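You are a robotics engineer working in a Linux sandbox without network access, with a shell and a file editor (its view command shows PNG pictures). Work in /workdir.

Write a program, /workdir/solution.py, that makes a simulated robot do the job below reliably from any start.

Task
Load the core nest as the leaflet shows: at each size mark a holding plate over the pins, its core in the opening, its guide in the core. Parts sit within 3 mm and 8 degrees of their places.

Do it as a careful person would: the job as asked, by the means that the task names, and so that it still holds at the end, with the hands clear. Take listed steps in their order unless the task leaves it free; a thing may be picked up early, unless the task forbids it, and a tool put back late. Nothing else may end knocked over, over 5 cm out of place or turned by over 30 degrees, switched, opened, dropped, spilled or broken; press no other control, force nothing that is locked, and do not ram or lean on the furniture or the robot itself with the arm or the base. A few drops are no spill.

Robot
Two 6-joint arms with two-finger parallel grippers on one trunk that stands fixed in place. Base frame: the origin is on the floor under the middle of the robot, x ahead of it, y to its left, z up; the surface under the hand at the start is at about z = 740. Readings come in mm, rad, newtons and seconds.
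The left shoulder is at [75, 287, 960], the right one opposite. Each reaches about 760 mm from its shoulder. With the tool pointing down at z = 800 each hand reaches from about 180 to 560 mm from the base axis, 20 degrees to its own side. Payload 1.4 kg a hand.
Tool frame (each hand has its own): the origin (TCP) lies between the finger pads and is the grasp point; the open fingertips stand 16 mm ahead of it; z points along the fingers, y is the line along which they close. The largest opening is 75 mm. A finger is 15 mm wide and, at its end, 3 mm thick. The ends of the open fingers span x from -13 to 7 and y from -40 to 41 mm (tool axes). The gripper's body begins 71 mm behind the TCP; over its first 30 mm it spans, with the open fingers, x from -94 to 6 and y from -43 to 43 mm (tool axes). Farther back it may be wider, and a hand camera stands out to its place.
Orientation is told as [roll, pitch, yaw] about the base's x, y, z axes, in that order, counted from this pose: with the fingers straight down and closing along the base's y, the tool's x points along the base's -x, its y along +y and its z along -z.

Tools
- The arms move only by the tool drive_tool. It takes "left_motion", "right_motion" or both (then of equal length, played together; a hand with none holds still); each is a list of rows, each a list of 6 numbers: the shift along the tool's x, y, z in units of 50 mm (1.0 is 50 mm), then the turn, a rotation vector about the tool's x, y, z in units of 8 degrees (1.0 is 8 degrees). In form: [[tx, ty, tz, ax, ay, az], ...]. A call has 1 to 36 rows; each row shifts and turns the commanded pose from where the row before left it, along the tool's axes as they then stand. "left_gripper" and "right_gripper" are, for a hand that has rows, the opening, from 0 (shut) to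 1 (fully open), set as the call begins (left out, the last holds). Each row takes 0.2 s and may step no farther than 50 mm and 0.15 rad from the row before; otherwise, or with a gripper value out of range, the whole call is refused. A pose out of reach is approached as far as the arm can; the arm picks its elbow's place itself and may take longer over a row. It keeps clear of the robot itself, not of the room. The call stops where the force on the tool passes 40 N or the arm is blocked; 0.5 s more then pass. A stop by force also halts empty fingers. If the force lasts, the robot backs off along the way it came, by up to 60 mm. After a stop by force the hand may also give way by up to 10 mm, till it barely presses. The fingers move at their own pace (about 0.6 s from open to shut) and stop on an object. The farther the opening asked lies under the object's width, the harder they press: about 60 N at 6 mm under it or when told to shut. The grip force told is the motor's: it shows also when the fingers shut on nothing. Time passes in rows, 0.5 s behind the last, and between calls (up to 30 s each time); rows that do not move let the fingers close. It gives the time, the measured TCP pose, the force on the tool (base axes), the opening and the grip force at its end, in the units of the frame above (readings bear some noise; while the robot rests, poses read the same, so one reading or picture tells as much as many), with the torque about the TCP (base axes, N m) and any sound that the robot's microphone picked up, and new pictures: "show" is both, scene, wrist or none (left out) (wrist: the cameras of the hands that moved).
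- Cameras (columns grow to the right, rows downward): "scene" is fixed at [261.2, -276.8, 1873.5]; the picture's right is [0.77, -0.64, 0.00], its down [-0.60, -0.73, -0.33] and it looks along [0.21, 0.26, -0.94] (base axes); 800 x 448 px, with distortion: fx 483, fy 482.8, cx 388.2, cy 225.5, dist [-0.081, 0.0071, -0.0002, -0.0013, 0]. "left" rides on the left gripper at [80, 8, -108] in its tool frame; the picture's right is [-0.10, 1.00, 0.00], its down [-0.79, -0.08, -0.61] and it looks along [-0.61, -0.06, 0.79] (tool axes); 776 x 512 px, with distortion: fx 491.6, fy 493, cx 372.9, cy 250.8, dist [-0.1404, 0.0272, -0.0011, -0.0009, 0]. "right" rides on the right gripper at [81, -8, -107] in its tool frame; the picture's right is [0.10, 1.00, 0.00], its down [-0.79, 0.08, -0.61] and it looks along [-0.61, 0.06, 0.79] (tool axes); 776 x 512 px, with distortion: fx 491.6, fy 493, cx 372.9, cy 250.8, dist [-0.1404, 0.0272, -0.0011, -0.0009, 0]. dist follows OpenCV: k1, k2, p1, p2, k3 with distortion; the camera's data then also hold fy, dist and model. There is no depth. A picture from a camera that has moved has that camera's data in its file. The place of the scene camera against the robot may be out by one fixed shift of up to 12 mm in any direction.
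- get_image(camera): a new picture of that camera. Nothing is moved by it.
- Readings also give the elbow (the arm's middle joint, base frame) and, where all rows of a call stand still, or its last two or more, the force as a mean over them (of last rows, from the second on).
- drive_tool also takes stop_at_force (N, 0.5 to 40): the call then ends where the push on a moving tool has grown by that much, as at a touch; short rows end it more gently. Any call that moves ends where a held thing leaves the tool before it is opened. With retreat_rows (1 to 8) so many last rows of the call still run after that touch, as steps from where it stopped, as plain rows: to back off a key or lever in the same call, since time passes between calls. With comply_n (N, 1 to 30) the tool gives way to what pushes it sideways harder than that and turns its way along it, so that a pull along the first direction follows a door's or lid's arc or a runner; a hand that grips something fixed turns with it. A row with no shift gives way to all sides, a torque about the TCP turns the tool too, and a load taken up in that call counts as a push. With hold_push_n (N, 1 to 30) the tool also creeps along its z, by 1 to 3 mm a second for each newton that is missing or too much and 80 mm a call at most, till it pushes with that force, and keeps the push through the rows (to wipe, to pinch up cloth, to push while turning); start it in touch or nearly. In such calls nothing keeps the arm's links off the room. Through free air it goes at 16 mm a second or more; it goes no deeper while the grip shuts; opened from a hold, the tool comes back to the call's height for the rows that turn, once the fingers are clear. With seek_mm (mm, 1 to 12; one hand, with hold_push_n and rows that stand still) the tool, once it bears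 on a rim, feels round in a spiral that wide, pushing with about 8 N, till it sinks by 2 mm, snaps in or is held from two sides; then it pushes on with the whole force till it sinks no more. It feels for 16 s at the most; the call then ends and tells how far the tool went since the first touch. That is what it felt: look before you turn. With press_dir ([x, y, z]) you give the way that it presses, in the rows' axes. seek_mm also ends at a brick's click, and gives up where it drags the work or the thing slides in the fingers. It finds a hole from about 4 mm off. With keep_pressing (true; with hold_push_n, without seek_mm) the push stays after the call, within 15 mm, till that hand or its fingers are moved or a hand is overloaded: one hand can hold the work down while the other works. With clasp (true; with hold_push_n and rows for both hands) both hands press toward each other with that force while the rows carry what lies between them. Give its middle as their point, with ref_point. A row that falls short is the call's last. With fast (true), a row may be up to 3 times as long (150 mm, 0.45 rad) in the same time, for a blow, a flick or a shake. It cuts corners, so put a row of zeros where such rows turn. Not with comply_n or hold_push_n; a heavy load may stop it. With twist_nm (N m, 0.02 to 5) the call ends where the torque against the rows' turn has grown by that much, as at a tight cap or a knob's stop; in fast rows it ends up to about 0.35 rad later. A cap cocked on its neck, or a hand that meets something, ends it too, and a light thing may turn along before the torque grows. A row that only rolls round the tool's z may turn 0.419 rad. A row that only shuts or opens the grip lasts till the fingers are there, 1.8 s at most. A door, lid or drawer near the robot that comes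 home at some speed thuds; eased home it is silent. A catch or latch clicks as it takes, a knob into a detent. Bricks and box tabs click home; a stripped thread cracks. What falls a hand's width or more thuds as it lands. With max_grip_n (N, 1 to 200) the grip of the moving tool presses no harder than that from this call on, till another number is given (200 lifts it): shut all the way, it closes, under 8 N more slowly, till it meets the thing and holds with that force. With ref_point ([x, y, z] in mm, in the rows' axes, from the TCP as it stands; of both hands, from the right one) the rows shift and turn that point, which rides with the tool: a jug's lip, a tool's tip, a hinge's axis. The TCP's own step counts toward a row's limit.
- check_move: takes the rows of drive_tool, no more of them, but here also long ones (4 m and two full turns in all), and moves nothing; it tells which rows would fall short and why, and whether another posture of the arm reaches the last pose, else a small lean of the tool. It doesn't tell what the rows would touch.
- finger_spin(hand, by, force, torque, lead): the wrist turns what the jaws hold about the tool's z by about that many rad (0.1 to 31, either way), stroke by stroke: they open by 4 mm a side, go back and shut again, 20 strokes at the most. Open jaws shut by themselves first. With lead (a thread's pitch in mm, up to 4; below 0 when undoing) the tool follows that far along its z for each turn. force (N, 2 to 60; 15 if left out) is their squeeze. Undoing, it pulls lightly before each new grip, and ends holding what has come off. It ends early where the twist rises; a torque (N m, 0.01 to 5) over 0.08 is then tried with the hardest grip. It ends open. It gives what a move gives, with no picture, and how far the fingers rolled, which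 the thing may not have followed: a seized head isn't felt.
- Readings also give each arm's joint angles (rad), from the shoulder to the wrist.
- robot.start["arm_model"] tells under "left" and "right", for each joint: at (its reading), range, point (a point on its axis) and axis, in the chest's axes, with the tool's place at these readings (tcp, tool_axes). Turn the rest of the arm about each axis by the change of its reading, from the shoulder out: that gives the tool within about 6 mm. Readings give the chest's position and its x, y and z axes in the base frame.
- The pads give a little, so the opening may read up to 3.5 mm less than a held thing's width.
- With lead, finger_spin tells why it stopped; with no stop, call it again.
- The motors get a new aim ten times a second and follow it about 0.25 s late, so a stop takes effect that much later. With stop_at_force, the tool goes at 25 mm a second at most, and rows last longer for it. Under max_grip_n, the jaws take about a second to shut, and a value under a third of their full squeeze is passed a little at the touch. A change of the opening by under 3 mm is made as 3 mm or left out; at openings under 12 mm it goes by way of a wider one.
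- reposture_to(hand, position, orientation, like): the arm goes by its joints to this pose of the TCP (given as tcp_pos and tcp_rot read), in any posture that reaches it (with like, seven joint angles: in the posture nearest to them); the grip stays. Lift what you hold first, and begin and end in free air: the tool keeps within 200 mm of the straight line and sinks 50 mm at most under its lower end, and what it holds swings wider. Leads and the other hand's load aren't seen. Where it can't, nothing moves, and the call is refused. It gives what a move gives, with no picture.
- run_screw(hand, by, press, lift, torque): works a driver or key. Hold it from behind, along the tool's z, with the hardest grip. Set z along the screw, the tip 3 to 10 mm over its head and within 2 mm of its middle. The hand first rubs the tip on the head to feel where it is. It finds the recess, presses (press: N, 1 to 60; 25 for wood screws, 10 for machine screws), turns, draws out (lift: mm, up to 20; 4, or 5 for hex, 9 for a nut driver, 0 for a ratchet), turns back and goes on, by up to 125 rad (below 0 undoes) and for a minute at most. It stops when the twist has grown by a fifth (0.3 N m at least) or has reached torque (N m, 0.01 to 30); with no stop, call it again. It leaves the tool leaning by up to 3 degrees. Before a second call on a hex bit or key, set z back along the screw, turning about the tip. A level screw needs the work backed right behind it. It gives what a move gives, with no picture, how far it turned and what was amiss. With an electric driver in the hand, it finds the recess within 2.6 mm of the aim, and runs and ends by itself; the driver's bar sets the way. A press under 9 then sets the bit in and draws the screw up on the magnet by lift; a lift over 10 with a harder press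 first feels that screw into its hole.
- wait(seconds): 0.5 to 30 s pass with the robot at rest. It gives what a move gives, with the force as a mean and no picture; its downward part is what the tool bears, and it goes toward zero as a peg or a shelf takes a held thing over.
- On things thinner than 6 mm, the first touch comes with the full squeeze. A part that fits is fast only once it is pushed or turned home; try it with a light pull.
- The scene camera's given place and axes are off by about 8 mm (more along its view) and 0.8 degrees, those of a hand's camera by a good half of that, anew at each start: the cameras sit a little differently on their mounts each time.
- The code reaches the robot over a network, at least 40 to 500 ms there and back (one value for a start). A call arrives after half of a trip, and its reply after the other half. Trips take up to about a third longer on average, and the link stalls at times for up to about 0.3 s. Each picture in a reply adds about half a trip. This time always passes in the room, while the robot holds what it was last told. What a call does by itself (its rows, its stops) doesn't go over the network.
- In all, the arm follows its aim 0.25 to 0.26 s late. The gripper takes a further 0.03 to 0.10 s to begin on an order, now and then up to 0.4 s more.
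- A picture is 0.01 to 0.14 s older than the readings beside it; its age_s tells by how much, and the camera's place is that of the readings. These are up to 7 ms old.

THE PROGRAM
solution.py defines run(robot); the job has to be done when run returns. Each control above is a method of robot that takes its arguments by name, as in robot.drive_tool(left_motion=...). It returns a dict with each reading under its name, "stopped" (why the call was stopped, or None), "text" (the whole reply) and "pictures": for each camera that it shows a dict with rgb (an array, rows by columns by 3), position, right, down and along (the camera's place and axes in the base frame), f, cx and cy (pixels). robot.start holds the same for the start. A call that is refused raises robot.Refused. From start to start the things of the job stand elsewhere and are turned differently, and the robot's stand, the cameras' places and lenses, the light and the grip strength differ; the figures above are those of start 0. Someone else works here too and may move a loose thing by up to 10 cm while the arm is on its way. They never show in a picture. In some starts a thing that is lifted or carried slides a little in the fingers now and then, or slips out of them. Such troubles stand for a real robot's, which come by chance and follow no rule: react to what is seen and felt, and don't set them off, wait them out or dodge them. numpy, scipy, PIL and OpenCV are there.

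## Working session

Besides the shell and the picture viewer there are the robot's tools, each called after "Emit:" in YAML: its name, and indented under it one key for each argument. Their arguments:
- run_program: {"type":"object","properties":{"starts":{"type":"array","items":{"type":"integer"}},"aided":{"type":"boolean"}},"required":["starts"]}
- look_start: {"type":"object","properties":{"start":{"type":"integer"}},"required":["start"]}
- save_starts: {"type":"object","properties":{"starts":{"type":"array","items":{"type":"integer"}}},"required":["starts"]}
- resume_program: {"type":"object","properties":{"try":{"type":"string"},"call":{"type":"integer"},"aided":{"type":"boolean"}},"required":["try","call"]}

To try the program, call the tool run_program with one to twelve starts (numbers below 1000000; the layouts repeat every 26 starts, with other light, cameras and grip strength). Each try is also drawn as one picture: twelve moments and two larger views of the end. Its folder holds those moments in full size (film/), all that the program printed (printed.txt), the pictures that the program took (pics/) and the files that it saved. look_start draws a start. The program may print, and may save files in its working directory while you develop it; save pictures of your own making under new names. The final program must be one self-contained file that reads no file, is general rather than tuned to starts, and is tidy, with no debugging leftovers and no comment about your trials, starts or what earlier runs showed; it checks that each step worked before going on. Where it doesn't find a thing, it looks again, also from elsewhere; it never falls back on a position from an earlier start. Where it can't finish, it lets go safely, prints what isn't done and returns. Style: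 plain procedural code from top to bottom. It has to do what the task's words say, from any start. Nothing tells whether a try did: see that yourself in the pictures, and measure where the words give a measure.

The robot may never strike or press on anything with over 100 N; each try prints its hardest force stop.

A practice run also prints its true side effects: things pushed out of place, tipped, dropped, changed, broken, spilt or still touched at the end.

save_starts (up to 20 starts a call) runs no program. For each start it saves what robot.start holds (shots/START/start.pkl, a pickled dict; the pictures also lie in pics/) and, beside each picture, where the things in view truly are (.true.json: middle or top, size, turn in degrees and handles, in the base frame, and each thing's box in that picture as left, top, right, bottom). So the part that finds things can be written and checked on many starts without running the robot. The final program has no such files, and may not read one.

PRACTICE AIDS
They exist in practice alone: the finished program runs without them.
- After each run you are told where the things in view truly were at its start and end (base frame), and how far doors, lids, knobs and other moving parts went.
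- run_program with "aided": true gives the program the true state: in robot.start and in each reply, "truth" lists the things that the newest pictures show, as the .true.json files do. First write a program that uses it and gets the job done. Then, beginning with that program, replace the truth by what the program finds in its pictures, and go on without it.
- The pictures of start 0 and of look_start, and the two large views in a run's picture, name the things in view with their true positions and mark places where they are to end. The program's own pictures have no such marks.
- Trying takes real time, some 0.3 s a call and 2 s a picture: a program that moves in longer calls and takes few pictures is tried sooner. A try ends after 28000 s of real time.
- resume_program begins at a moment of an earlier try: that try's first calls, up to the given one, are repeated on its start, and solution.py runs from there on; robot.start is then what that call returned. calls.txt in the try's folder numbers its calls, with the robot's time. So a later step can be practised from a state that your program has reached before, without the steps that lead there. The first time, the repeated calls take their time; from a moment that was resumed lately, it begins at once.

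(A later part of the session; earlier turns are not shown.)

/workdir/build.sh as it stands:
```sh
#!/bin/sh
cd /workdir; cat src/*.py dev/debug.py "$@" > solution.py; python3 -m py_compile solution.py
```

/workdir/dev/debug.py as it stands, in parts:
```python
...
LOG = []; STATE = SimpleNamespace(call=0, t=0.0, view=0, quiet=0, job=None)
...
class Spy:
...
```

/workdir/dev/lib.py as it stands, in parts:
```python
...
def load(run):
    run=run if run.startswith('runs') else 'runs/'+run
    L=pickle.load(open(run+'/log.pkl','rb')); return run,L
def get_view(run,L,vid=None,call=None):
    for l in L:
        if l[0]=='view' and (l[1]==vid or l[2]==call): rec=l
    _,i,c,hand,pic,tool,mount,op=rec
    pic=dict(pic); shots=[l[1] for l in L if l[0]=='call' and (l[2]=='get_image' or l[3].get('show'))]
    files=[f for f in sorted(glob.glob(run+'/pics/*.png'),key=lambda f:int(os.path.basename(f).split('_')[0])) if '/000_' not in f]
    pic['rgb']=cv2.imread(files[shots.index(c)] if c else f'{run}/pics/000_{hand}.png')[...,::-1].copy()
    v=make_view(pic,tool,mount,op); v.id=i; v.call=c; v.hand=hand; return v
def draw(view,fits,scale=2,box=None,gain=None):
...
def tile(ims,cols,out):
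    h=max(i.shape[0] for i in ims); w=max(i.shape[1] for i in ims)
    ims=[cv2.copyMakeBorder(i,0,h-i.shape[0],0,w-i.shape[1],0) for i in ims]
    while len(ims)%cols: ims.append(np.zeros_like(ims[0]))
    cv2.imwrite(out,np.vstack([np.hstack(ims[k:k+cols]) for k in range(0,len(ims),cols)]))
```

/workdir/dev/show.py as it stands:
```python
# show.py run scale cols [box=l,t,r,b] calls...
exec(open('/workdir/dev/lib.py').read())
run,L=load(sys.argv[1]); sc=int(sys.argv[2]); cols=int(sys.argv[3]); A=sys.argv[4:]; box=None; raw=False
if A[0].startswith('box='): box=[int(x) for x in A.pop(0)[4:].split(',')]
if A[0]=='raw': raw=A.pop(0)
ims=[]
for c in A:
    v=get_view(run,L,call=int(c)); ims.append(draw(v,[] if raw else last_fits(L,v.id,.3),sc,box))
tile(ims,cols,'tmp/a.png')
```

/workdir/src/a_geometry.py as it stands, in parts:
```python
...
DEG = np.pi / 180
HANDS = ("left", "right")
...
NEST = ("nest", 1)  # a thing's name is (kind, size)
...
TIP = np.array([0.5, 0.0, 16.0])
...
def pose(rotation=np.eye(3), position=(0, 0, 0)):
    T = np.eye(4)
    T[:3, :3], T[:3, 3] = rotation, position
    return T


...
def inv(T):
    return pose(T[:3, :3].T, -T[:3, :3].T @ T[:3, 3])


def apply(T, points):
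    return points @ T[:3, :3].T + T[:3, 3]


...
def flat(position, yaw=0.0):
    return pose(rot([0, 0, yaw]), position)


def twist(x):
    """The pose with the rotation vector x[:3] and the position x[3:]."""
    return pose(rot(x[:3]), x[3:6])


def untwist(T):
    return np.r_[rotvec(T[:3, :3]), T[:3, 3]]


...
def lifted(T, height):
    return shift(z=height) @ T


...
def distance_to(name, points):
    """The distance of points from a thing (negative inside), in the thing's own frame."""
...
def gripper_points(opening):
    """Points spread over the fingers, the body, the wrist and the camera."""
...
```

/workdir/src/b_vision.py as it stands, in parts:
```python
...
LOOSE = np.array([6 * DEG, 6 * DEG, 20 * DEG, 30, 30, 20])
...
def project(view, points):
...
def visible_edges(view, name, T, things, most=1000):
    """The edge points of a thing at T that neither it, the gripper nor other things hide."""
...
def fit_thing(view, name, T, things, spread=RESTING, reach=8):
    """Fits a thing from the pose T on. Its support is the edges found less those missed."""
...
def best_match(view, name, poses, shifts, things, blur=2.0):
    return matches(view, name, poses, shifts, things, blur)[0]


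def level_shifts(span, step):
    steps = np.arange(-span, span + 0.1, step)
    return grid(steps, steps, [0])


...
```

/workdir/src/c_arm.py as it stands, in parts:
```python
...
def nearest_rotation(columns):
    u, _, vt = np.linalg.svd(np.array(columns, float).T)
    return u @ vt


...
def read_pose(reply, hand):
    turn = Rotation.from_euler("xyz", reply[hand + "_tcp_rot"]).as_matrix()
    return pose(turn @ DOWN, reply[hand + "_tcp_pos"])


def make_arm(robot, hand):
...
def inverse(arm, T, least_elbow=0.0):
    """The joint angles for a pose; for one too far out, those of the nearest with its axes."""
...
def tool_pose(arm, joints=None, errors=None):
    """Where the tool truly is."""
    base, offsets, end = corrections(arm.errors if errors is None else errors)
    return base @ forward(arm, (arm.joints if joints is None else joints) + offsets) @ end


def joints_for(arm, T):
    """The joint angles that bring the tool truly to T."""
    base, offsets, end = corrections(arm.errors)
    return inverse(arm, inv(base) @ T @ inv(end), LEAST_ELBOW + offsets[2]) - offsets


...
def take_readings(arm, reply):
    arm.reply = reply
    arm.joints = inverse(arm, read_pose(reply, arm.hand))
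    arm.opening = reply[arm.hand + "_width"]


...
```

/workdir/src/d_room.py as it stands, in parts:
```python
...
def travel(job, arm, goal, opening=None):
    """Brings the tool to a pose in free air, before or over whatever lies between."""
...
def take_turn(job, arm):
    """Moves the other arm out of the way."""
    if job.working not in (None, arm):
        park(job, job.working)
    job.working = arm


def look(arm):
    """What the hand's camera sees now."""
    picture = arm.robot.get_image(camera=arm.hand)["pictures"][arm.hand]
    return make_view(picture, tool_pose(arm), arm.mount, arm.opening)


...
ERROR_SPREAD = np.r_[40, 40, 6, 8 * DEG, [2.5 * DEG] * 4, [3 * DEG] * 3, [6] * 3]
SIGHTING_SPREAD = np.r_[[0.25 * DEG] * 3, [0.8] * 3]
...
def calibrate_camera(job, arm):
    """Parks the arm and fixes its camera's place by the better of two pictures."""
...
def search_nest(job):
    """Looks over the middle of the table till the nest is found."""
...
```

```bash
cd /workdir; cat > tmp/cal2.py <<'E'
exec(open('/workdir/dev/lib.py').read())
run,L=load(sys.argv[1])
calls={l[1]:l for l in L if l[0]=='call'}
M={}
for l in L:
    if l[0]=='view' and l[2]:
        c=l[2]; pic=l[4]; h=l[3]; r=calls[c-1][4]
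        if h+'_tcp_pos' not in r: continue
        C=pose(nearest_rotation([pic[k] for k in ('right','down','along')]),pic['position']); m=inv(read_pose(r,h))@C
        M.setdefault(h,m); d=untwist(inv(M[h])@m)
        if c<45 or np.abs(d[3:]).max()>1: print(c,h,d[3:],d[:3]/DEG,'t',r['time'],calls[c][4].get('time'))
for c in (19,23,25): print(calls[c][4]['text']); print(np.array(calls[c][3]['left_motion']))
print(calls[20][4]['text'])
E
python3 tmp/cal2.py 023_start69
```

```text
3 left [0. 0. 0.] [0. 0. 0.] t 2.8 None
3 left [0. 0. 0.] [0. 0. 0.] t 2.8 None
6 right [0. 0. 0.] [0. 0. 0.] t 6.5 None
6 right [0. 0. 0.] [0. 0. 0.] t 6.5 None
8 left [-0.5 -0.4 -0.2] [-0.1  0.1  0.1] t 12.9 None
12 left [-0.3 -0.2 -0.3] [-0.  0.  0.] t 27.3 None
14 left [-1.2 -0.1 -1.1] [0.  0.1 0.1] t 31.1 None
16 left [-0.4  0.1 -0.8] [0.  0.1 0.1] t 34.6 None
18 left [-0.4 -0.4 -0.5] [-0.  0. -0.] t 38.5 None
20 left [-0.3 -0.4 -0.5] [0.  0.  0.1] t 42.2 None
22 left [-0.  -0.   0.2] [-0.   0.   0.1] t 46.0 None
24 left [ 0.9 -1.6 -0.3] [0.1 0.2 0.4] t 49.1 None
26 left [-0.6 -0.5 -0.5] [-0.1  0.2  0.1] t 54.7 None
29 right [ 0.1 -0.  -0.1] [-0.  0.  0.] t 67.0 None
31 right [ 0.4  0.3 -0.5] [ 0.1 -0.  -0. ] t 70.9 None
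33 right [ 0.4  0.2 -0.2] [0.1 0.  0. ] t 74.2 None
35 right [-0.2  0.3 -0. ] [0.1 0.1 0. ] t 79.8 None
37 right [ 0.2 -0.1 -0.1] [-0. -0. -0.] t 83.6 None
39 right [ 0.2 -0.1 -0.5] [-0.  0.  0.] t 87.2 None
41 right [-0.2  0.2 -0. ] [ 0.  0. -0.] t 92.3 None
43 right [-0.4  0.3  0. ] [-0.   0.1  0.1] t 96.4 None
61 left [-1.1 -0.5 -0.3] [0.  0.1 0.1] t 130.8 None
80 left [-1.   0.2  0.8] [-0.1  0.1  0.1] t 160.1 None
137 left [-1.5 -0.2 -0.4] [0.  0.1 0.1] t 276.2 None
176 right [ 1.1  0.1 -0. ] [-0.  0.  0.] t 342.6 None
217 left [-1.2 -0.6 -0.2] [0.  0.1 0. ] t 416.0 None
226 left [-1.1 -0.5 -0.9] [-0.   0.   0.1] t 429.7 None
301 right [1.1 0.1 0. ] [ 0. -0.  0.] t 542.8 None
334 left [-1.3 -0.1 -0.1] [0.  0.1 0.1] t 604.0 None
336 left [-1.4 -0.3 -0.4] [0.  0.1 0.1] t 605.9 None
343 left [-1.4 -0.3 -0.5] [-0.   0.1  0.1] t 616.7 None
345 left [-1.3 -0.4 -0.1] [-0.1 -0.   0.1] t 618.3 None
371 left [-1.2 -0.4 -0.6] [-0.1  0.1  0.1] t 682.2 None
415 right [1.1 0.5 0.2] [ 0.  0. -0.] t 835.5 None
422 right [1.1 0.5 0.1] [ 0. -0. -0.] t 843.6 None
431 right [-0.3  1.   0.2] [0.1 0.1 0.1] t 865.3 None
441 left [-1.1 -0.5 -0.1] [-0.1  0.1  0.1] t 885.2 None
443 left [-1.3 -0.5 -0.2] [-0.  0.  0.] t 890.0 None
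445 left [-1.5 -0.3 -0.2] [-0.1  0.1  0.1] t 891.8 None
466 left [-1.2 -0.2 -0.3] [-0.   0.1  0.1] t 930.0 None
468 left [-1.3 -0.5 -0.3] [0.  0.1 0.1] t 931.9 None
489 left [-1.2 -0.4  0.1] [-0.1  0.1  0.1] t 970.7 None
491 left [-1.4 -0.3 -0.4] [-0.   0.1  0. ] t 972.7 None
512 left [-1.4 -0.5 -0.6] [0. 0. 0.] t 1011.6 None
515 left [-1.4 -0.3 -0.4] [ 0.  -0.   0.1] t 1015.1 None
537 left [-1.6  0.1 -0.4] [0.1 0.1 0.1] t 1054.9 None
539 left [-1.4 -0.2 -0.4] [-0.  0.  0.] t 1056.7 None
561 left [-1.4 -0.3 -0.5] [-0.   0.1 -0. ] t 1097.0 None
563 left [-1.1 -0.7 -0.6] [-0.  -0.   0.1] t 1099.0 None
585 left [-1.6 -0.6 -0.3] [-0.1  0.   0.1] t 1139.5 None
587 left [-1.5 -0.6 -0.2] [-0.   0.1  0.1] t 1141.5 None
time: 42.2
left_tcp_pos: [471.5, -56.6, 811.0]
left_tcp_rot: [0.019, -0.274, -0.314]
left_wrist_force: [5.3, -4.7, -0.6]
left_mean force: [3.46, -3.03, -0.48]
left_torque: [0.06, 0.07, -0.04]
left_width: 0.0
left_grip_force: 46.0
left_joint angles: [0.721, 1.299, 0.0, 0.417, 1.18, 1.696, 0.394]
left_elbow: [266.0, 118.9, 1031.1]
right_tcp_pos: [270.0, -457.3, 959.0]
right_tcp_rot: [0.004, 0.005, 0.0]
right_wrist_force: [-1.3, 0.7, -0.7]
right_mean force: [-0.86, 0.98, -0.54]
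right_torque: [0.01, -0.02, 0.02]
right_width: 74.9
right_grip_force: 0.0
right_joint angles: [-0.555, 0.11, 0.0, 1.792, 1.244, 1.571, -0.555]
right_elbow: [101.9, -325.9, 1222.0]
left joints allow a turn about the tool's z of: [0.175, -1.571]
chest position: [-0.1, -0.1, 960.0]
chest axes: [[1.0, 0.0, 0.0], [0.0, 1.0, 0.0], [0.0, 0.0, 1.0]]
[[ 0.   0.  -0.   0.  -0.  -0. ]
 [ 0.  -0.   0.  -0.1  0.1 -0. ]
 [-0.2 -0.1  0.1 -0.2  0.1 -0.4]
 [-0.2 -0.1  0.1 -0.2  0.1 -0.4]
 [-0.2 -0.2  0.1 -0.2  0.  -0.4]
 [-0.2 -0.2  0.  -0.2  0.  -0.4]
 [-0.1 -0.2  0.  -0.2 -0.  -0.4]
 [-0.1 -0.2  0.  -0.2 -0.  -0.4]
 [-0.1 -0.2  0.  -0.2 -0.  -0.4]
 [-0.  -0.2  0.  -0.2 -0.1 -0.4]
 [-0.  -0.2  0.  -0.2 -0.1 -0.4]
 [-0.   0.   0.  -0.  -0.  -0. ]
 [-0.   0.   0.  -0.  -0.  -0. ]
 [-0.   0.   0.  -0.  -0.  -0. ]]
time: 49.1
left_tcp_pos: [380.9, -6.9, 897.9]
left_tcp_rot: [0.047, -0.494, 0.286]
left_wrist_force: [-2.4, 2.5, -2.6]
left_mean force: [-1.9, 3.21, -0.88]
left_torque: [0.01, -0.02, 0.02]
left_width: 0.0
left_grip_force: 46.3
left_joint angles: [0.853, 0.607, 0.0, 1.36, 1.002, 2.037, 1.11]
left_elbow: [172.0, 172.1, 1177.0]
right_tcp_pos: [270.0, -457.4, 959.1]
right_tcp_rot: [0.004, 0.005, 0.0]
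right_wrist_force: [-1.0, 2.3, -2.7]
right_mean force: [-1.15, 0.99, -0.56]
right_torque: [-0.05, -0.04, -0.03]
right_width: 74.9
right_grip_force: 0.1
right_joint angles: [-0.555, 0.112, 0.0, 1.792, 1.244, 1.571, -0.555]
right_elbow: [101.9, -325.9, 1222.0]
left joints allow a turn about the tool's z of: [3.316, -0.873]
chest position: [-0.1, -0.1, 960.0]
chest axes: [[1.0, 0.0, 0.0], [0.0, 1.0, 0.0], [0.0, 0.0, 1.0]]
[[-0.  -0.   0.1 -0.   0.   0. ]
 [-0.  -0.   0.   0.  -0.  -0. ]
 [ 0.1 -0.  -0.   0.  -0.   0. ]
 [ 0.2 -0.   0.1 -0.2 -0.4  0.1]
 [ 0.3  0.1  0.1 -0.2 -0.4  0.1]
 [ 0.3  0.1  0.1 -0.2 -0.4  0.1]
 [ 0.3  0.2  0.1 -0.1 -0.4  0.1]
 [ 0.3  0.3  0.1 -0.1 -0.4  0.1]
 [ 0.  -0.  -0.  -0.   0.   0. ]
 [ 0.  -0.  -0.  -0.   0.   0. ]
 [ 0.  -0.  -0.  -0.   0.   0. ]]
time: 54.7
left_tcp_pos: [487.0, 42.0, 826.9]
left_tcp_rot: [-0.063, -0.103, -0.901]
left_wrist_force: [4.9, -2.5, 0.6]
left_mean force: [3.28, -1.98, 0.22]
left_torque: [0.07, 0.03, 0.02]
left_width: 0.0
left_grip_force: 46.5
left_joint angles: [0.543, 1.258, 0.0, 0.436, 1.372, 1.477, -0.358]
left_elbow: [292.2, 159.9, 1040.9]
right_tcp_pos: [270.0, -457.5, 959.2]
right_tcp_rot: [0.004, 0.005, 0.0]
right_wrist_force: [-1.4, 0.2, 0.0]
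right_mean force: [-1.09, 0.97, -0.32]
right_torque: [-0.02, -0.03, -0.03]
right_width: 74.9
right_grip_force: 0.1
right_joint angles: [-0.555, 0.112, 0.0, 1.792, 1.244, 1.571, -0.555]
right_elbow: [101.9, -325.9, 1222.0]
left joints allow a turn about the tool's z of: [1.745, -2.443]
chest position: [-0.1, -0.1, 960.0]
chest axes: [[1.0, 0.0, 0.0], [0.0, 1.0, 0.0], [0.0, 0.0, 1.0]]
[[ 0.   0.1  0.  -0.1  0.   0. ]
 [-0.  -0.  -0.   0.   0.   0. ]
 [-0.   0.1  0.1 -0.   0.1  0. ]
 [-0.1 -0.   0.1  0.   0.2  0.5]
 [-0.1 -0.   0.1  0.1  0.2  0.5]
 [-0.1 -0.   0.1  0.1  0.2  0.5]
 [-0.1  0.   0.1  0.1  0.2  0.5]
 [-0.1  0.   0.1  0.1  0.2  0.5]
 [-0.1  0.   0.1  0.1  0.2  0.5]
 [-0.1  0.   0.1  0.1  0.2  0.5]
 [-0.1  0.1  0.1  0.2  0.1  0.5]
 [-0.1  0.1  0.1  0.2  0.1  0.5]
 [-0.1  0.1  0.1  0.2  0.1  0.5]
 [-0.1  0.1  0.1  0.2  0.1  0.5]
 [-0.1  0.1  0.1  0.2  0.1  0.5]
 [-0.1  0.1  0.1  0.2  0.1  0.5]
 [-0.1  0.1  0.1  0.2  0.   0.5]
 [-0.   0.1  0.1  0.2  0.   0.5]
 [-0.   0.1  0.1  0.2 -0.   0.5]
 [-0.   0.1  0.1  0.2 -0.   0.5]
 [-0.   0.1  0.1  0.2 -0.1  0.5]
 [ 0.  -0.   0.   0.   0.   0. ]
 [ 0.  -0.   0.   0.   0.   0. ]
 [ 0.  -0.   0.   0.   0.   0. ]]
taken
```

```bash
cd /workdir; cat > tmp/cal3.py <<'E'
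exec(open('/workdir/dev/lib.py').read())
run,L=load('023_start69')
st=pickle.load(open('shots/17/start.pkl','rb'))
arm=make_arm(SimpleNamespace(start=st),'left')
calls={l[1]:l for l in L if l[0]=='call'}
N=flat((495,-6.7,782),-89.2*DEG)
S=pickle.load(open('tmp/cal69.pkl','rb'))
def mis(e):
    g=[untwist(inv(N)@tool_pose(arm,S[i][1],e)@S[i][2]) for i in range(5)]; return np.r_[(g/SIGHTING_SPREAD).ravel(),e/ERROR_SPREAD]
arm.errors=least_squares(mis,np.zeros(14),x_scale=ERROR_SPREAD,loss='soft_l1').x
for l in L:
    if l[0]=='view' and l[3]=='left' and 7<l[2]<470:
        c=l[2]; r=calls[c-1][4]
        if 'left_tcp_pos' not in r: continue
        v=get_view(run,L,call=c); q=inverse(arm,read_pose(r,'left')); m=inv(v.tool)@v.camera; v.tool=tool_pose(arm,q); v.camera=v.tool@m
        if len(visible_edges(v,NEST,N,{}))<70: continue
        best=None
        for a in (0,-3,-6,3):
            w=SimpleNamespace(**vars(v)); dq=np.array([0,0,0,a*DEG,0,0]); w.tool=tool_pose(arm,q+dq); w.camera=w.tool@m
            T=best_match(w,NEST,[N],level_shifts(10,2.5),{},2.0)
            f=fit_thing(w,NEST,T,{},LOOSE,reach=10); f=fit_thing(w,NEST,f.pose,{},LOOSE,reach=5); f.pose=v.tool@inv(w.tool)@f.pose
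            if best is None or f.support>best.support: best=f
        g=untwist(inv(N)@best.pose)
        J=np.array([untwist(inv(N)@tool_pose(arm,q+d)@inv(tool_pose(arm,q))@N)/1e-3 for d in np.eye(6)*1e-3]).T/SIGHTING_SPREAD[:,None]
        y=g/SIGHTING_SPREAD; co=[-(J[:,k]@y)/(J[:,k]@J[:,k]) for k in range(6)]; res=[np.linalg.norm(y+co[k]*J[:,k]) for k in range(6)]; k=np.argmin(res)
        if best.quality>.4: print(c,'%.2f/%d'%(best.quality,best.count),q.round(2).tolist(),'lean %.0f'%((np.pi-q[1:4].sum())/DEG),g[3:],g[:3]/DEG,'joint',k,'%.1f'%(co[k]/DEG),'res %.1f of %.1f'%(res[k],np.linalg.norm(y)),flush=True)
E
python3 tmp/cal3.py
```

```text
8 0.98/269 [0.72, 0.61, 1.16, 1.13, 1.71, 0.52] lean 13 [ 0.1 -0.2 -0.1] [-0.1 -0.  -0. ] joint 4 0.0 res 0.4 of 0.5
12 0.98/272 [0.6, 0.55, 1.25, 1.16, 1.63, 0.29] lean 11 [-0.2  0.1 -0.8] [-0.   0.1 -0. ] joint 1 -0.1 res 0.4 of 1.0
14 0.96/236 [0.36, 0.27, 1.87, 0.61, 1.3, -0.5] lean 23 [ 0.1  0.2 -0.4] [-0.  -0.1  0. ] joint 1 -0.0 res 0.6 of 0.7
16 0.98/260 [0.85, 0.5, 1.59, 0.66, 1.81, 0.48] lean 23 [0.2 0.  0.7] [ 0.1 -0.   0.1] joint 1 0.1 res 0.4 of 1.1
18 0.96/166 [0.51, 0.86, 1.2, 0.8, 1.39, -0.37] lean 16 [-0.3 -0.1  0.6] [ 0.  -0.1  0. ] joint 1 0.0 res 0.7 of 0.9
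20 0.99/169 [0.72, 1.3, 0.42, 1.18, 1.7, 0.39] lean 14 [ -7.2  -9.  -13.3] [-2.1  1.9 -0.1] joint 2 -2.7 res 1.0 of 24.8
22 0.97/238 [0.67, 1.03, 0.43, 1.5, 1.71, 0.97] lean 10 [0.7 4.7 2.8] [ 0.1 -0.2  0.2] joint 2 0.6 res 3.7 of 7.0
26 0.42/128 [0.54, 1.27, 0.42, 1.38, 1.48, -0.36] lean 4 [ -5.2  -7.7 -16.1] [ 3.5 -0.  -0.1] joint 1 -1.4 res 20.1 of 27.0
61 0.48/94 [0.5, 0.94, 1.03, 1.26, 1.56, -1.05] lean -5 [ 0.9 -2.4  2.2] [-0.6  0.1 -0.2] joint 4 0.5 res 4.0 of 5.0
65 0.48/100 [0.52, 0.97, 1.0, 1.25, 1.57, -1.02] lean -5 [ 0.9 -1.9  2.4] [-0.3 -0.  -0.2] joint 4 0.4 res 3.4 of 4.3
77 0.53/117 [0.52, 0.95, 0.98, 1.28, 1.57, -1.03] lean -4 [ 1.4 -1.5  0.4] [ 0.   0.2 -0.1] joint 0 -0.2 res 1.1 of 2.7
92 0.40/136 [0.62, 1.14, 0.67, 1.22, 1.25, -0.9] lean 6 [2.2 1.3 2.9] [-0.4 -0.7 -0.2] joint 2 0.4 res 3.8 of 5.8
105 0.55/148 [0.62, 1.15, 0.61, 1.27, 1.26, -0.9] lean 6 [2.5 1.4 2.8] [-0.2 -0.2 -0. ] joint 2 0.4 res 2.8 of 5.1
215 0.47/88 [0.84, 0.69, 1.55, 0.79, 1.51, -0.18] lean 7 [2.  0.1 0.1] [ 0.  -0.2  0. ] joint 0 -0.1 res 1.8 of 2.5
371 0.41/102 [0.32, 0.07, 1.98, 1.16, 1.56, -1.12] lean -4 [-0.6 -1.6 -3.2] [-0.6  0.5  0.2] joint 1 -0.4 res 2.3 of 5.7
377 0.52/96 [0.89, 0.15, 1.91, 1.17, 1.56, -0.78] lean -5 [ 5.7  0.3 -3.5] [ 0.4 -0.7 -0.8] joint 5 1.0 res 6.0 of 9.5
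434 0.41/78 [0.8, 0.68, 1.51, 1.04, 1.55, -0.49] lean -5 [ 3.  -1.   0.2] [ 0.4 -0.3 -0.3] joint 0 -0.3 res 2.4 of 4.7
```

```bash
cd /workdir; cat > tmp/cal4.py <<'E'
exec(open('/workdir/dev/lib.py').read())
run,L=load('023_start69')
for c,q,n,qq in pickle.load(open('tmp/cal69.pkl','rb')):
    P=apply(inv(n),gripper_points(0)); print(c,'tip in nest',apply(inv(n),TIP),'gap',distance_to(NEST,P).min().round(1),'camera',apply(inv(n),np.array([80,8,-108.])))
for l in L:
    if l[0]=='drive' and 9<l[1]<28 and l[2]=='left': print(l[1],'goal',l[4][-1].round(3).tolist(),'got',l[5].round(3).tolist(),'cmd',l[6].round(3).tolist(),l[9])
E
python3 tmp/cal4.py; python3 dev/show.py 023_start69 1 2 raw 20 22 24 26
```

```text
8 tip in nest [ -23.4 -110.1  152. ] gap 159.6 camera [ -55.8 -224.   240. ]
12 tip in nest [ -77.8 -104.5  151.3] gap 157.5 camera [-120.3 -207.2  248.3]
14 tip in nest [-157.7  -89.4  112. ] gap 113.1 camera [-265.7 -163.9  179.3]
16 tip in nest [  11.1 -135.6  101.5] gap 125.8 camera [ -38.5 -258.2  166.8]
18 tip in nest [-59.9 -20.8  37.2] gap 30.0 camera [-161.6  -86.7  121.3]
20 tip in nest [ 50.3 -25.7  34.7] gap 27.8 camera [   3.6 -138.9  116.9]
22 tip in nest [  6.2 -63.5 141.9] gap 140.3 camera [  18.9 -175.8  236.7]
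24 tip in nest [ -54.9 -189.    90.2] gap 155.8 camera [ -36.1 -330.5  127.2]
26 tip in nest [-51.6 -12.1  44.8] gap 31.5 camera [-139.5  -69.6  148.3]
11 goal [0.6, 0.558, 1.233, 1.16, 1.628, 0.288] got [0.601, 0.555, 1.247, 1.157, 1.628, 0.287] cmd [0.602, 0.571, 1.228, 1.155, 1.633, 0.292] [-2.5  1.  -2.4]
13 goal [0.355, 0.268, 1.876, 0.606, 1.297, -0.501] got [0.358, 0.266, 1.87, 0.612, 1.303, -0.496] cmd [0.353, 0.254, 1.881, 0.601, 1.293, -0.505] [ 0.3 -0.4  2. ]
15 goal [0.852, 0.5, 1.567, 0.675, 1.813, 0.487] got [0.849, 0.496, 1.588, 0.665, 1.811, 0.483] cmd [0.854, 0.514, 1.562, 0.68, 1.818, 0.492] [-1.6  3.4 -4.1]
17 goal [0.508, 0.858, 1.198, 0.802, 1.388, -0.372] got [0.51, 0.86, 1.201, 0.8, 1.391, -0.369] cmd [0.506, 0.872, 1.193, 0.807, 1.384, -0.377] [-1.  -0.  -1.8]
19 goal [0.72, 1.251, 0.45, 1.155, 1.699, 0.393] got [0.721, 1.297, 0.42, 1.179, 1.696, 0.394] cmd [0.723, 1.264, 0.445, 1.16, 1.704, 0.398] [ -4.8   2.9 -17.9]
21 goal [0.665, 1.019, 0.45, 1.643, 1.708, 0.969] got [0.668, 1.03, 0.44, 1.495, 1.71, 0.973] cmd [0.663, 1.006, 0.455, 1.491, 1.712, 0.973] [ 28.8 -23.4   0.1]
23 goal [0.86, 0.634, 1.325, 1.024, 2.04, 1.113] got [0.852, 0.606, 1.36, 1.0, 2.037, 1.108] cmd [0.863, 0.621, 1.33, 1.019, 2.045, 1.118] [0.7 4.4 3. ]
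25 goal [0.542, 1.227, 0.45, 1.361, 1.473, -0.36] got [0.542, 1.265, 0.424, 1.378, 1.476, -0.358] cmd [0.54, 1.241, 0.445, 1.366, 1.469, -0.364] [ -2.9   2.  -12.3]
27 goal [-0.414, 0.201, 1.701, 1.322, 1.554, -0.406] got [-0.417, 0.2, 1.724, 1.306, 1.554, -0.413] cmd [-0.416, 0.188, 1.706, 1.317, 1.559, -0.41] [-2.5 -0.1 -5.2]
```

View /workdir/runs/023_start69/film.png

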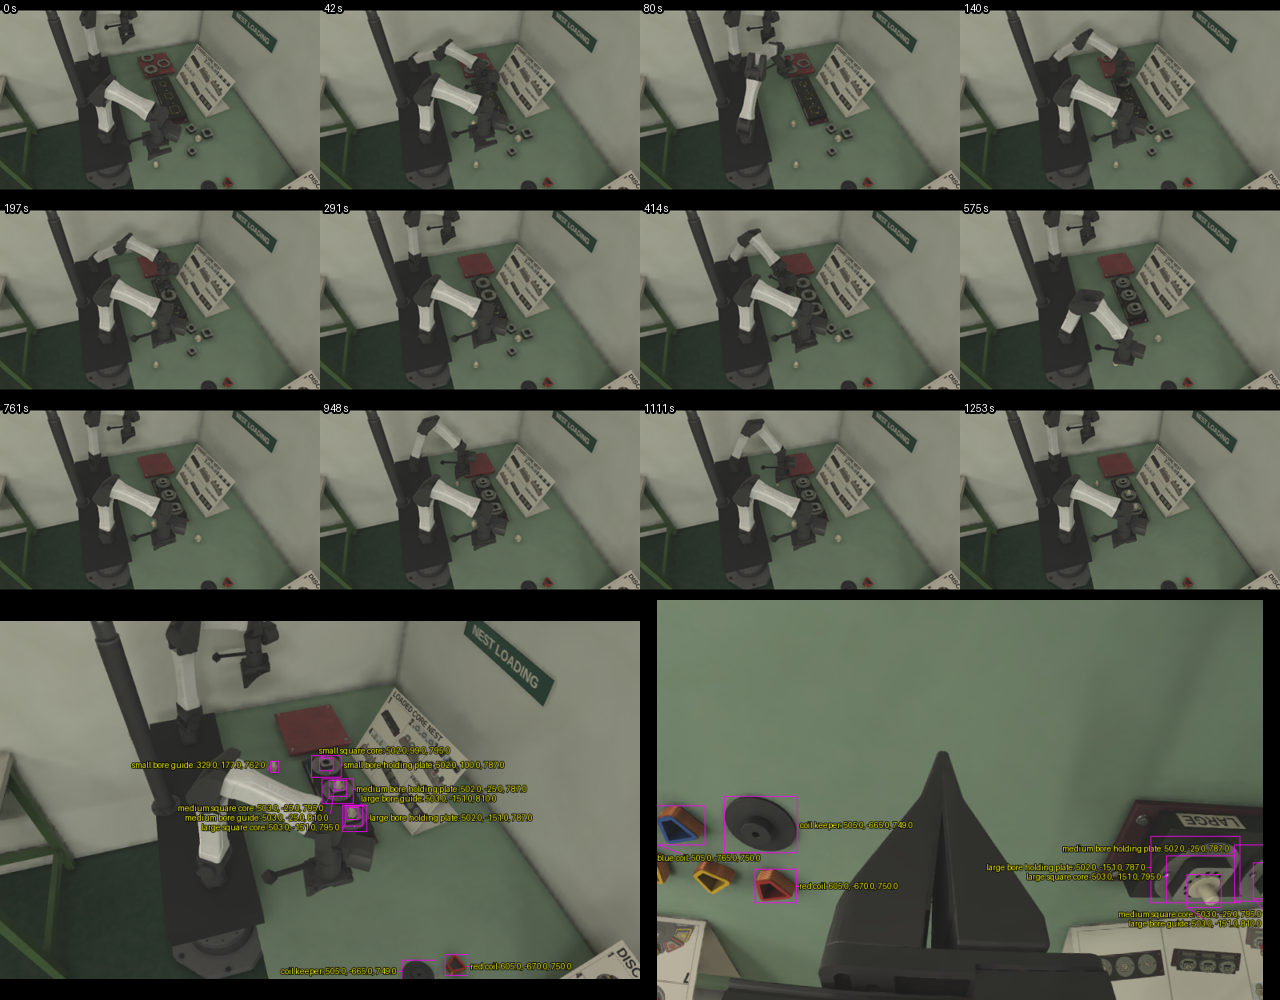

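```bash
cd /workdir; cat > tmp/cal5.py <<'E'
exec(open('/workdir/tmp/cal3.py').read().split("for l in L:\n    if l[0]=='view'")[0])
c=24; v=get_view(run,L,call=c); q=inverse(arm,read_pose(calls[c-1][4],'left')); m=inv(v.tool)@v.camera; v.tool=tool_pose(arm,q); v.camera=v.tool@m
im0=draw(v,[(NEST,N,{},1)],1)
f=fit_thing(v,NEST,N,{},LOOSE,reach=18); print(f.quality); f=fit_thing(v,NEST,f.pose,{},LOOSE,reach=5); g=untwist(inv(N)@f.pose); print(f.quality,g[3:],g[:3]/DEG)
tile([im0,draw(v,[(NEST,f.pose,{},1)],1)],2,'tmp/a.png')
np.set_printoptions(precision=3)
for c in (17,19,21,25): print(c,np.array(calls[c][3]['left_motion'])[-6:])
E
python3 tmp/cal5.py
```

```text
0.05904059040590406
0.06227106227106227 [-8.7 -9.7  3.9] [ -7.6  -5.6 -13.6]
17 [[-0.034  0.302  0.15   0.264  0.033  0.415]
 [-0.008  0.314  0.139  0.265 -0.005  0.412]
 [ 0.02   0.322  0.128  0.262 -0.044  0.408]
 [-0.     0.    -0.     0.    -0.    -0.   ]
 [-0.     0.    -0.     0.    -0.    -0.   ]
 [-0.     0.    -0.     0.    -0.    -0.   ]]
19 [[-0.069 -0.225  0.029 -0.195 -0.049 -0.446]
 [-0.04  -0.229  0.022 -0.189 -0.07  -0.446]
 [-0.009 -0.229  0.015 -0.18  -0.091 -0.447]
 [-0.     0.     0.    -0.    -0.    -0.   ]
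 [-0.     0.     0.    -0.    -0.    -0.   ]
 [-0.     0.     0.    -0.    -0.    -0.   ]]
21 [[-0.019  0.079 -0.287 -0.051  0.023 -0.494]
 [-0.02   0.086 -0.286 -0.052  0.019 -0.493]
 [-0.021  0.092 -0.282 -0.052  0.016 -0.494]
 [-0.    -0.     0.    -0.    -0.     0.   ]
 [-0.    -0.     0.    -0.    -0.     0.   ]
 [-0.    -0.     0.    -0.    -0.     0.   ]]
25 [[-0.031  0.143  0.091  0.214 -0.009  0.461]
 [-0.018  0.147  0.089  0.211 -0.029  0.46 ]
 [-0.005  0.149  0.088  0.208 -0.051  0.459]
 [ 0.    -0.     0.     0.     0.     0.   ]
 [ 0.    -0.     0.     0.     0.     0.   ]
 [ 0.    -0.     0.     0.     0.     0.   ]]
```

View /workdir/tmp/a.png

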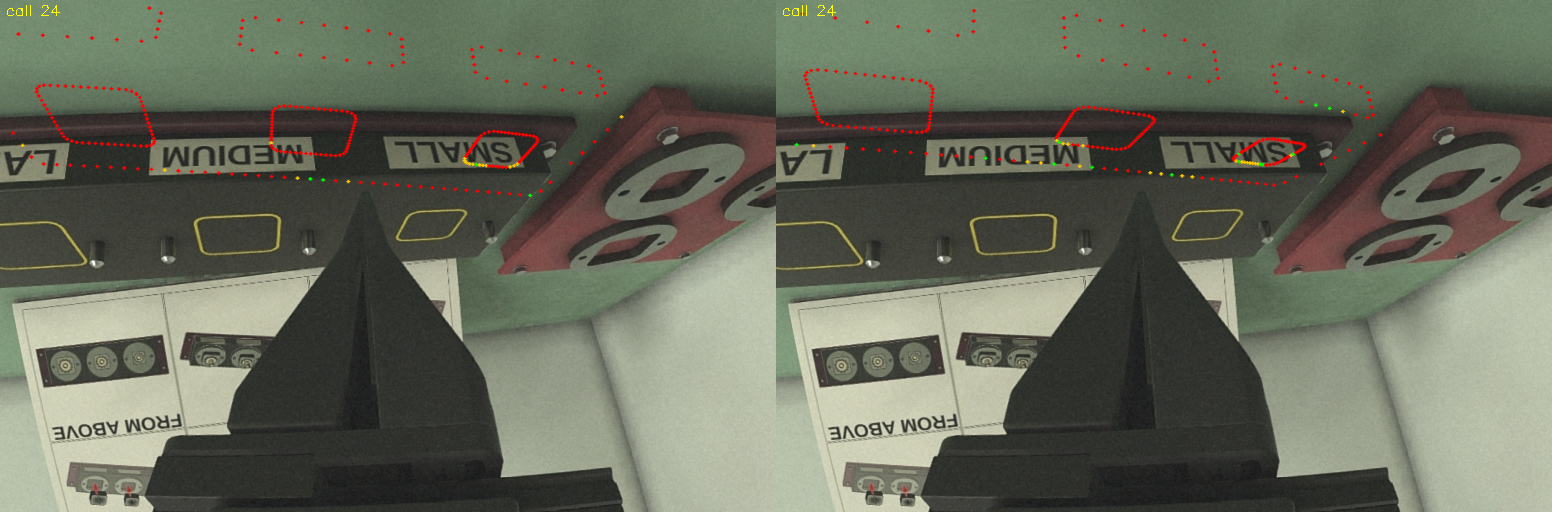

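```bash
cd /workdir; cat > tmp/cal6.py <<'E'
exec(open('/workdir/tmp/cal3.py').read().split("for l in L:\n    if l[0]=='view'")[0])
np.set_printoptions(precision=3)
for c in (20,24,26):
    v=get_view(run,L,call=c); q=inverse(arm,read_pose(calls[c-1][4],'left')); m=inv(v.tool)@v.camera; v.tool=tool_pose(arm,q); v.camera=v.tool@m
    if c==24:
        P=np.array([(0,0,0),(-126,0,0),(42,0,15),(-42,0,15),(84,0,15),(-168,0,15),(0,-60.8,-16),(-126,-60.8,-16)],float); px=np.array([(237,234),(431,225),(168,257),(309,249),(97,262),(491,239),(231,156),(452,153)],float)
        x=least_squares(lambda x:(project(v,apply(N@twist(x),P))-px).ravel(),np.zeros(6)).x; T=N@twist(x)
    else: T=v.tool@[s for s in S if s[0]==c][0][2]
    f=fit_thing(v,NEST,T,{},LOOSE,reach=8); true=N@inv(f.pose)@v.tool
    print(c,f.quality,'true tool',true[:3,3],'read',v.tool[:3,3],'\n  q true',joints_for(arm,true),'\n  q read',q,'\n  q prev',inverse(arm,read_pose(calls[c-3][4],'left')))
E
python3 tmp/cal6.py; ls runs/023_start69/pics | head -20; cat runs/023_start69/pics/012_left.json; grep -n "" runs/023_start69/calls.txt | sed -n 15,30p | cut -c1-150
```

```text
20 0.9881656804733728 true tool [464.418 -55.503 831.584] read [457.097 -49.97  817.825] 
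  q true [0.72  1.26  0.45  1.137 1.696 0.394] 
  q read [0.721 1.3   0.416 1.181 1.696 0.395] 
  q prev [ 0.51   0.86   1.202  0.8    1.391 -0.369]
24 0.9744680851063829 true tool [336.966  28.362 868.28 ] read [363.517  -4.113 906.359] 
  q true [0.85  0.603 1.508 0.995 2.042 1.105] 
  q read [0.852 0.607 1.359 1.    2.037 1.109] 
  q prev [0.668 1.033 0.434 1.498 1.71  0.973]
26 0.8333333333333334 true tool [480.172  46.965 842.491] read [474.212  51.27  830.077] 
  q true [ 0.545  1.188  0.528  1.296  1.478 -0.357] 
  q read [ 0.543  1.265  0.423  1.379  1.476 -0.358] 
  q prev [0.852 0.607 1.359 1.    2.037 1.109]
000_left.json
000_left.png
000_right.json
000_right.png
000_scene.json
000_scene.png
003_left.json
003_left.png
007_right.json
007_right.png
010_left.json
010_left.png
016_left.json
016_left.png
018_left.json
018_left.png
021_left.json
021_left.png
023_left.json
023_left.png
15:15 34.6 s drive_tool
16:16 34.7 s get_image
17:17 38.5 s drive_tool
18:18 38.6 s get_image
19:19 42.2 s drive_tool
20:20 42.3 s get_image
21:21 46.0 s drive_tool
22:22 46.1 s get_image
23:23 49.1 s drive_tool
24:24 49.2 s get_image
25:25 54.7 s drive_tool
26:26 54.8 s get_image
27:27 60.3 s drive_tool
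28:28 67.0 s drive_tool
29:29 67.1 s get_image
30:30 70.9 s drive_toolcat: runs/023_start69/pics/012_left.json: No such file or directory
```

```bash
cd /workdir; cat > dev/x11.py <<'E'
# several pictures in a row after each calibration move
def run(robot):
    robot = Spy(robot)
    job = SimpleNamespace(arms=[make_arm(robot, hand) for hand in HANDS], working=None, things={}, last_places={}, seated={NEST})
    for arm in job.arms: calibrate_camera(job, arm)
    search_nest(job); arm = job.arms[0]; take_turn(job, arm)
    Q = [[0.508, 0.858, 1.198, 0.802, 1.388, -0.372], [0.72, 1.251, 0.45, 1.155, 1.699, 0.393], [0.665, 1.019, 0.45, 1.49, 1.708, 0.969],
         [0.86, 0.634, 1.325, 1.024, 2.04, 1.113], [0.542, 1.227, 0.45, 1.361, 1.473, -0.36]]
    travel(job, arm, lifted(tool_pose(arm, np.array(Q[0])), 30), 0)
    for q in Q + Q[2:]:
        travel(job, arm, lifted(tool_pose(arm, np.array(q)), 10), 0)
        for k in range(5):
            if k == 3: take_readings(arm, robot.wait(seconds=1.0))
            look(arm)
    pickle.dump(LOG, open('log.pkl', 'wb'))
E
./build.sh dev/x11.py
```

```text
(no output)
```

Emit:
run_program:
  starts: [69]

```text
start 69: the program ran to its end; ended at 74 s after 67 calls; force stops 0; side effects: none; picture: runs/024_start69/film.png
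truly, at the start (base frame, mm): small bore holding plate middle [464.0, 283.0, 773.0], turned -78.0 degrees; small square core middle [498.0, -449.0, 753.0], turned 108.0 degrees; small bore guide middle [281.0, -469.0, 762.0], turned 62.0 degrees; medium bore holding plate middle [477.0, 431.0, 773.0], turned -100.0 degrees; medium square core middle [554.0, -303.0, 753.0], turned 108.0 degrees; medium bore guide middle [345.0, -203.0, 762.0], turned -154.0 degrees; large bore holding plate middle [580.0, 325.0, 773.0], turned -76.0 degrees; large square core middle [633.0, -362.0, 753.0], turned 2.0 degrees; large bore guide middle [566.0, -380.0, 762.0], turned -82.0 degrees; coil keeper middle [505.0, -665.0, 749.0], turned -90.0 degrees; blue coil middle [505.0, -765.0, 750.0], turned 16.0 degrees
truly, at the end (base frame, mm): small bore holding plate middle [464.0, 283.0, 773.0], turned -78.0 degrees; small square core middle [498.0, -449.0, 753.0], turned 108.0 degrees; small bore guide middle [281.0, -469.0, 762.0], turned 62.0 degrees; medium bore holding plate middle [477.0, 431.0, 773.0], turned -100.0 degrees; medium square core middle [554.0, -303.0, 753.0], turned 108.0 degrees; medium bore guide middle [345.0, -203.0, 762.0], turned -154.0 degrees; large bore holding plate middle [580.0, 325.0, 773.0], turned -76.0 degrees; large square core middle [633.0, -362.0, 753.0], turned 2.0 degrees; large bore guide middle [566.0, -380.0, 762.0], turned -82.0 degrees; leaflet middle [751.0, -21.0, 873.0], turned -82.0 degrees; coil keeper middle [505.0, -665.0, 749.0], turned -90.0 degrees; blue coil middle [505.0, -765.0, 750.0], turned 16.0 degrees
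```

```bash
cd /workdir; cat > tmp/cal7.py <<'E'
exec(open('/workdir/dev/lib.py').read())
run,L=load(sys.argv[1]); calls={l[1]:l for l in L if l[0]=='call'}
V=[l[2] for l in L if l[0]=='view' and l[2]>10]
for k in range(0,len(V),5):
    vs=[get_view(run,L,call=c) for c in V[k:k+5]]; g=[v.rgb.mean(2)[:190].copy() for v in vs]
    d=[l for l in L if l[0]=='drive' and l[1]<V[k]][-1]
    print(V[k],'elbow %.2f>%.2f'%(d[3][2],d[5][2]),'miss',d[9],' | '.join('%s age %.2f cam %s'%(np.array(cv2.phaseCorrelate(a,g[-1])[0]).round(1),v.picture['age_s'],np.subtract(v.picture['position'],vs[-1].picture['position'])) for a,v in zip(g[:-1],vs)))
E
python3 tmp/cal7.py 024_start69
```

```text
13 elbow 1.15>1.17 miss [-0.6 -0.1 -0.3] [0.2 0.3] age 0.10 cam [0.1 0.  0.1] | [0.2 0.3] age 0.12 cam [0.1 0.  0.1] | [0.2 0.3] age 0.12 cam [0.1 0.  0.1] | [-0.  0.] age 0.13 cam [0. 0. 0.]
20 elbow 1.17>0.52 miss [-1.6  3.5 -5.6] [-7.7 -4.3] age 0.12 cam [ 0.1 -0.1  0.2] | [ 0.3 -0.3] age 0.12 cam [0. 0. 0.] | [ 0.3 -0.2] age 0.11 cam [ 0.   0.  -0.1] | [ 0. -0.] age 0.13 cam [0. 0. 0.]
27 elbow 0.54>0.38 miss [ 4.8 -4.6  4.2] [-0.1 -0.3] age 0.11 cam [0. 0. 0.] | [-0.1 -0.2] age 0.13 cam [0. 0. 0.] | [-0.1 -0.2] age 0.13 cam [0. 0. 0.] | [ 0. -0.] age 0.13 cam [0. 0. 0.]
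34 elbow 0.38>1.30 miss [ 0.8 -2.4  8.4] [  1.  -11.1] age 0.14 cam [-0.3  0.4 -2.2] | [-0.4 -9.7] age 0.13 cam [-0.8  1.3 -2.3] | [ 0.4 -3.5] age 0.12 cam [-0.9  1.4 -1.9] | [ 0. -0.] age 0.11 cam [ 0.   0.  -0.1]
41 elbow 1.30>0.44 miss [-2.   0.8 -8.2] [ 0. -2.] age 0.13 cam [ 0.1 -0.2  0.1] | [-0.4 -0.4] age 0.13 cam [ 0.3 -0.4  0.3] | [ 0.3 -1.2] age 0.13 cam [ 0.9 -0.5  1. ] | [-0. -0.] age 0.13 cam [0. 0. 0.]
48 elbow 0.44>0.44 miss [ 3.  -2.1 -1.3] [ 0.4 -0.1] age 0.11 cam [ 0.   0.  -0.1] | [ 0.3 -0.1] age 0.14 cam [ 0.   0.1 -0.1] | [ 0.3 -0.1] age 0.14 cam [ 0.   0.1 -0.1] | [0. 0.] age 0.11 cam [0. 0. 0.]
55 elbow 0.44>1.32 miss [ 0.2  0.2 10.8] [ -1.1 -10.6] age 0.14 cam [ 0.5 -0.8 -1.2] | [-0.7 -5.3] age 0.13 cam [ 0.4 -0.6 -2.4] | [ 0.4 -2.4] age 0.13 cam [-0.5  0.5 -1.9] | [ 1.5 -1.2] age 0.13 cam [ 0.   0.  -0.1]
62 elbow 1.31>0.36 miss [ -4.6   2.8 -13.5] [ 0.3 -5.2] age 0.12 cam [-0.9  0.7 -3.4] | [ 0.1 -5.8] age 0.12 cam [-0.6  0.5 -3.8] | [-0.2 -3.8] age 0.11 cam [-0.6  0.5 -3.9] | [0. 0.] age 0.12 cam [0. 0. 0.]
```

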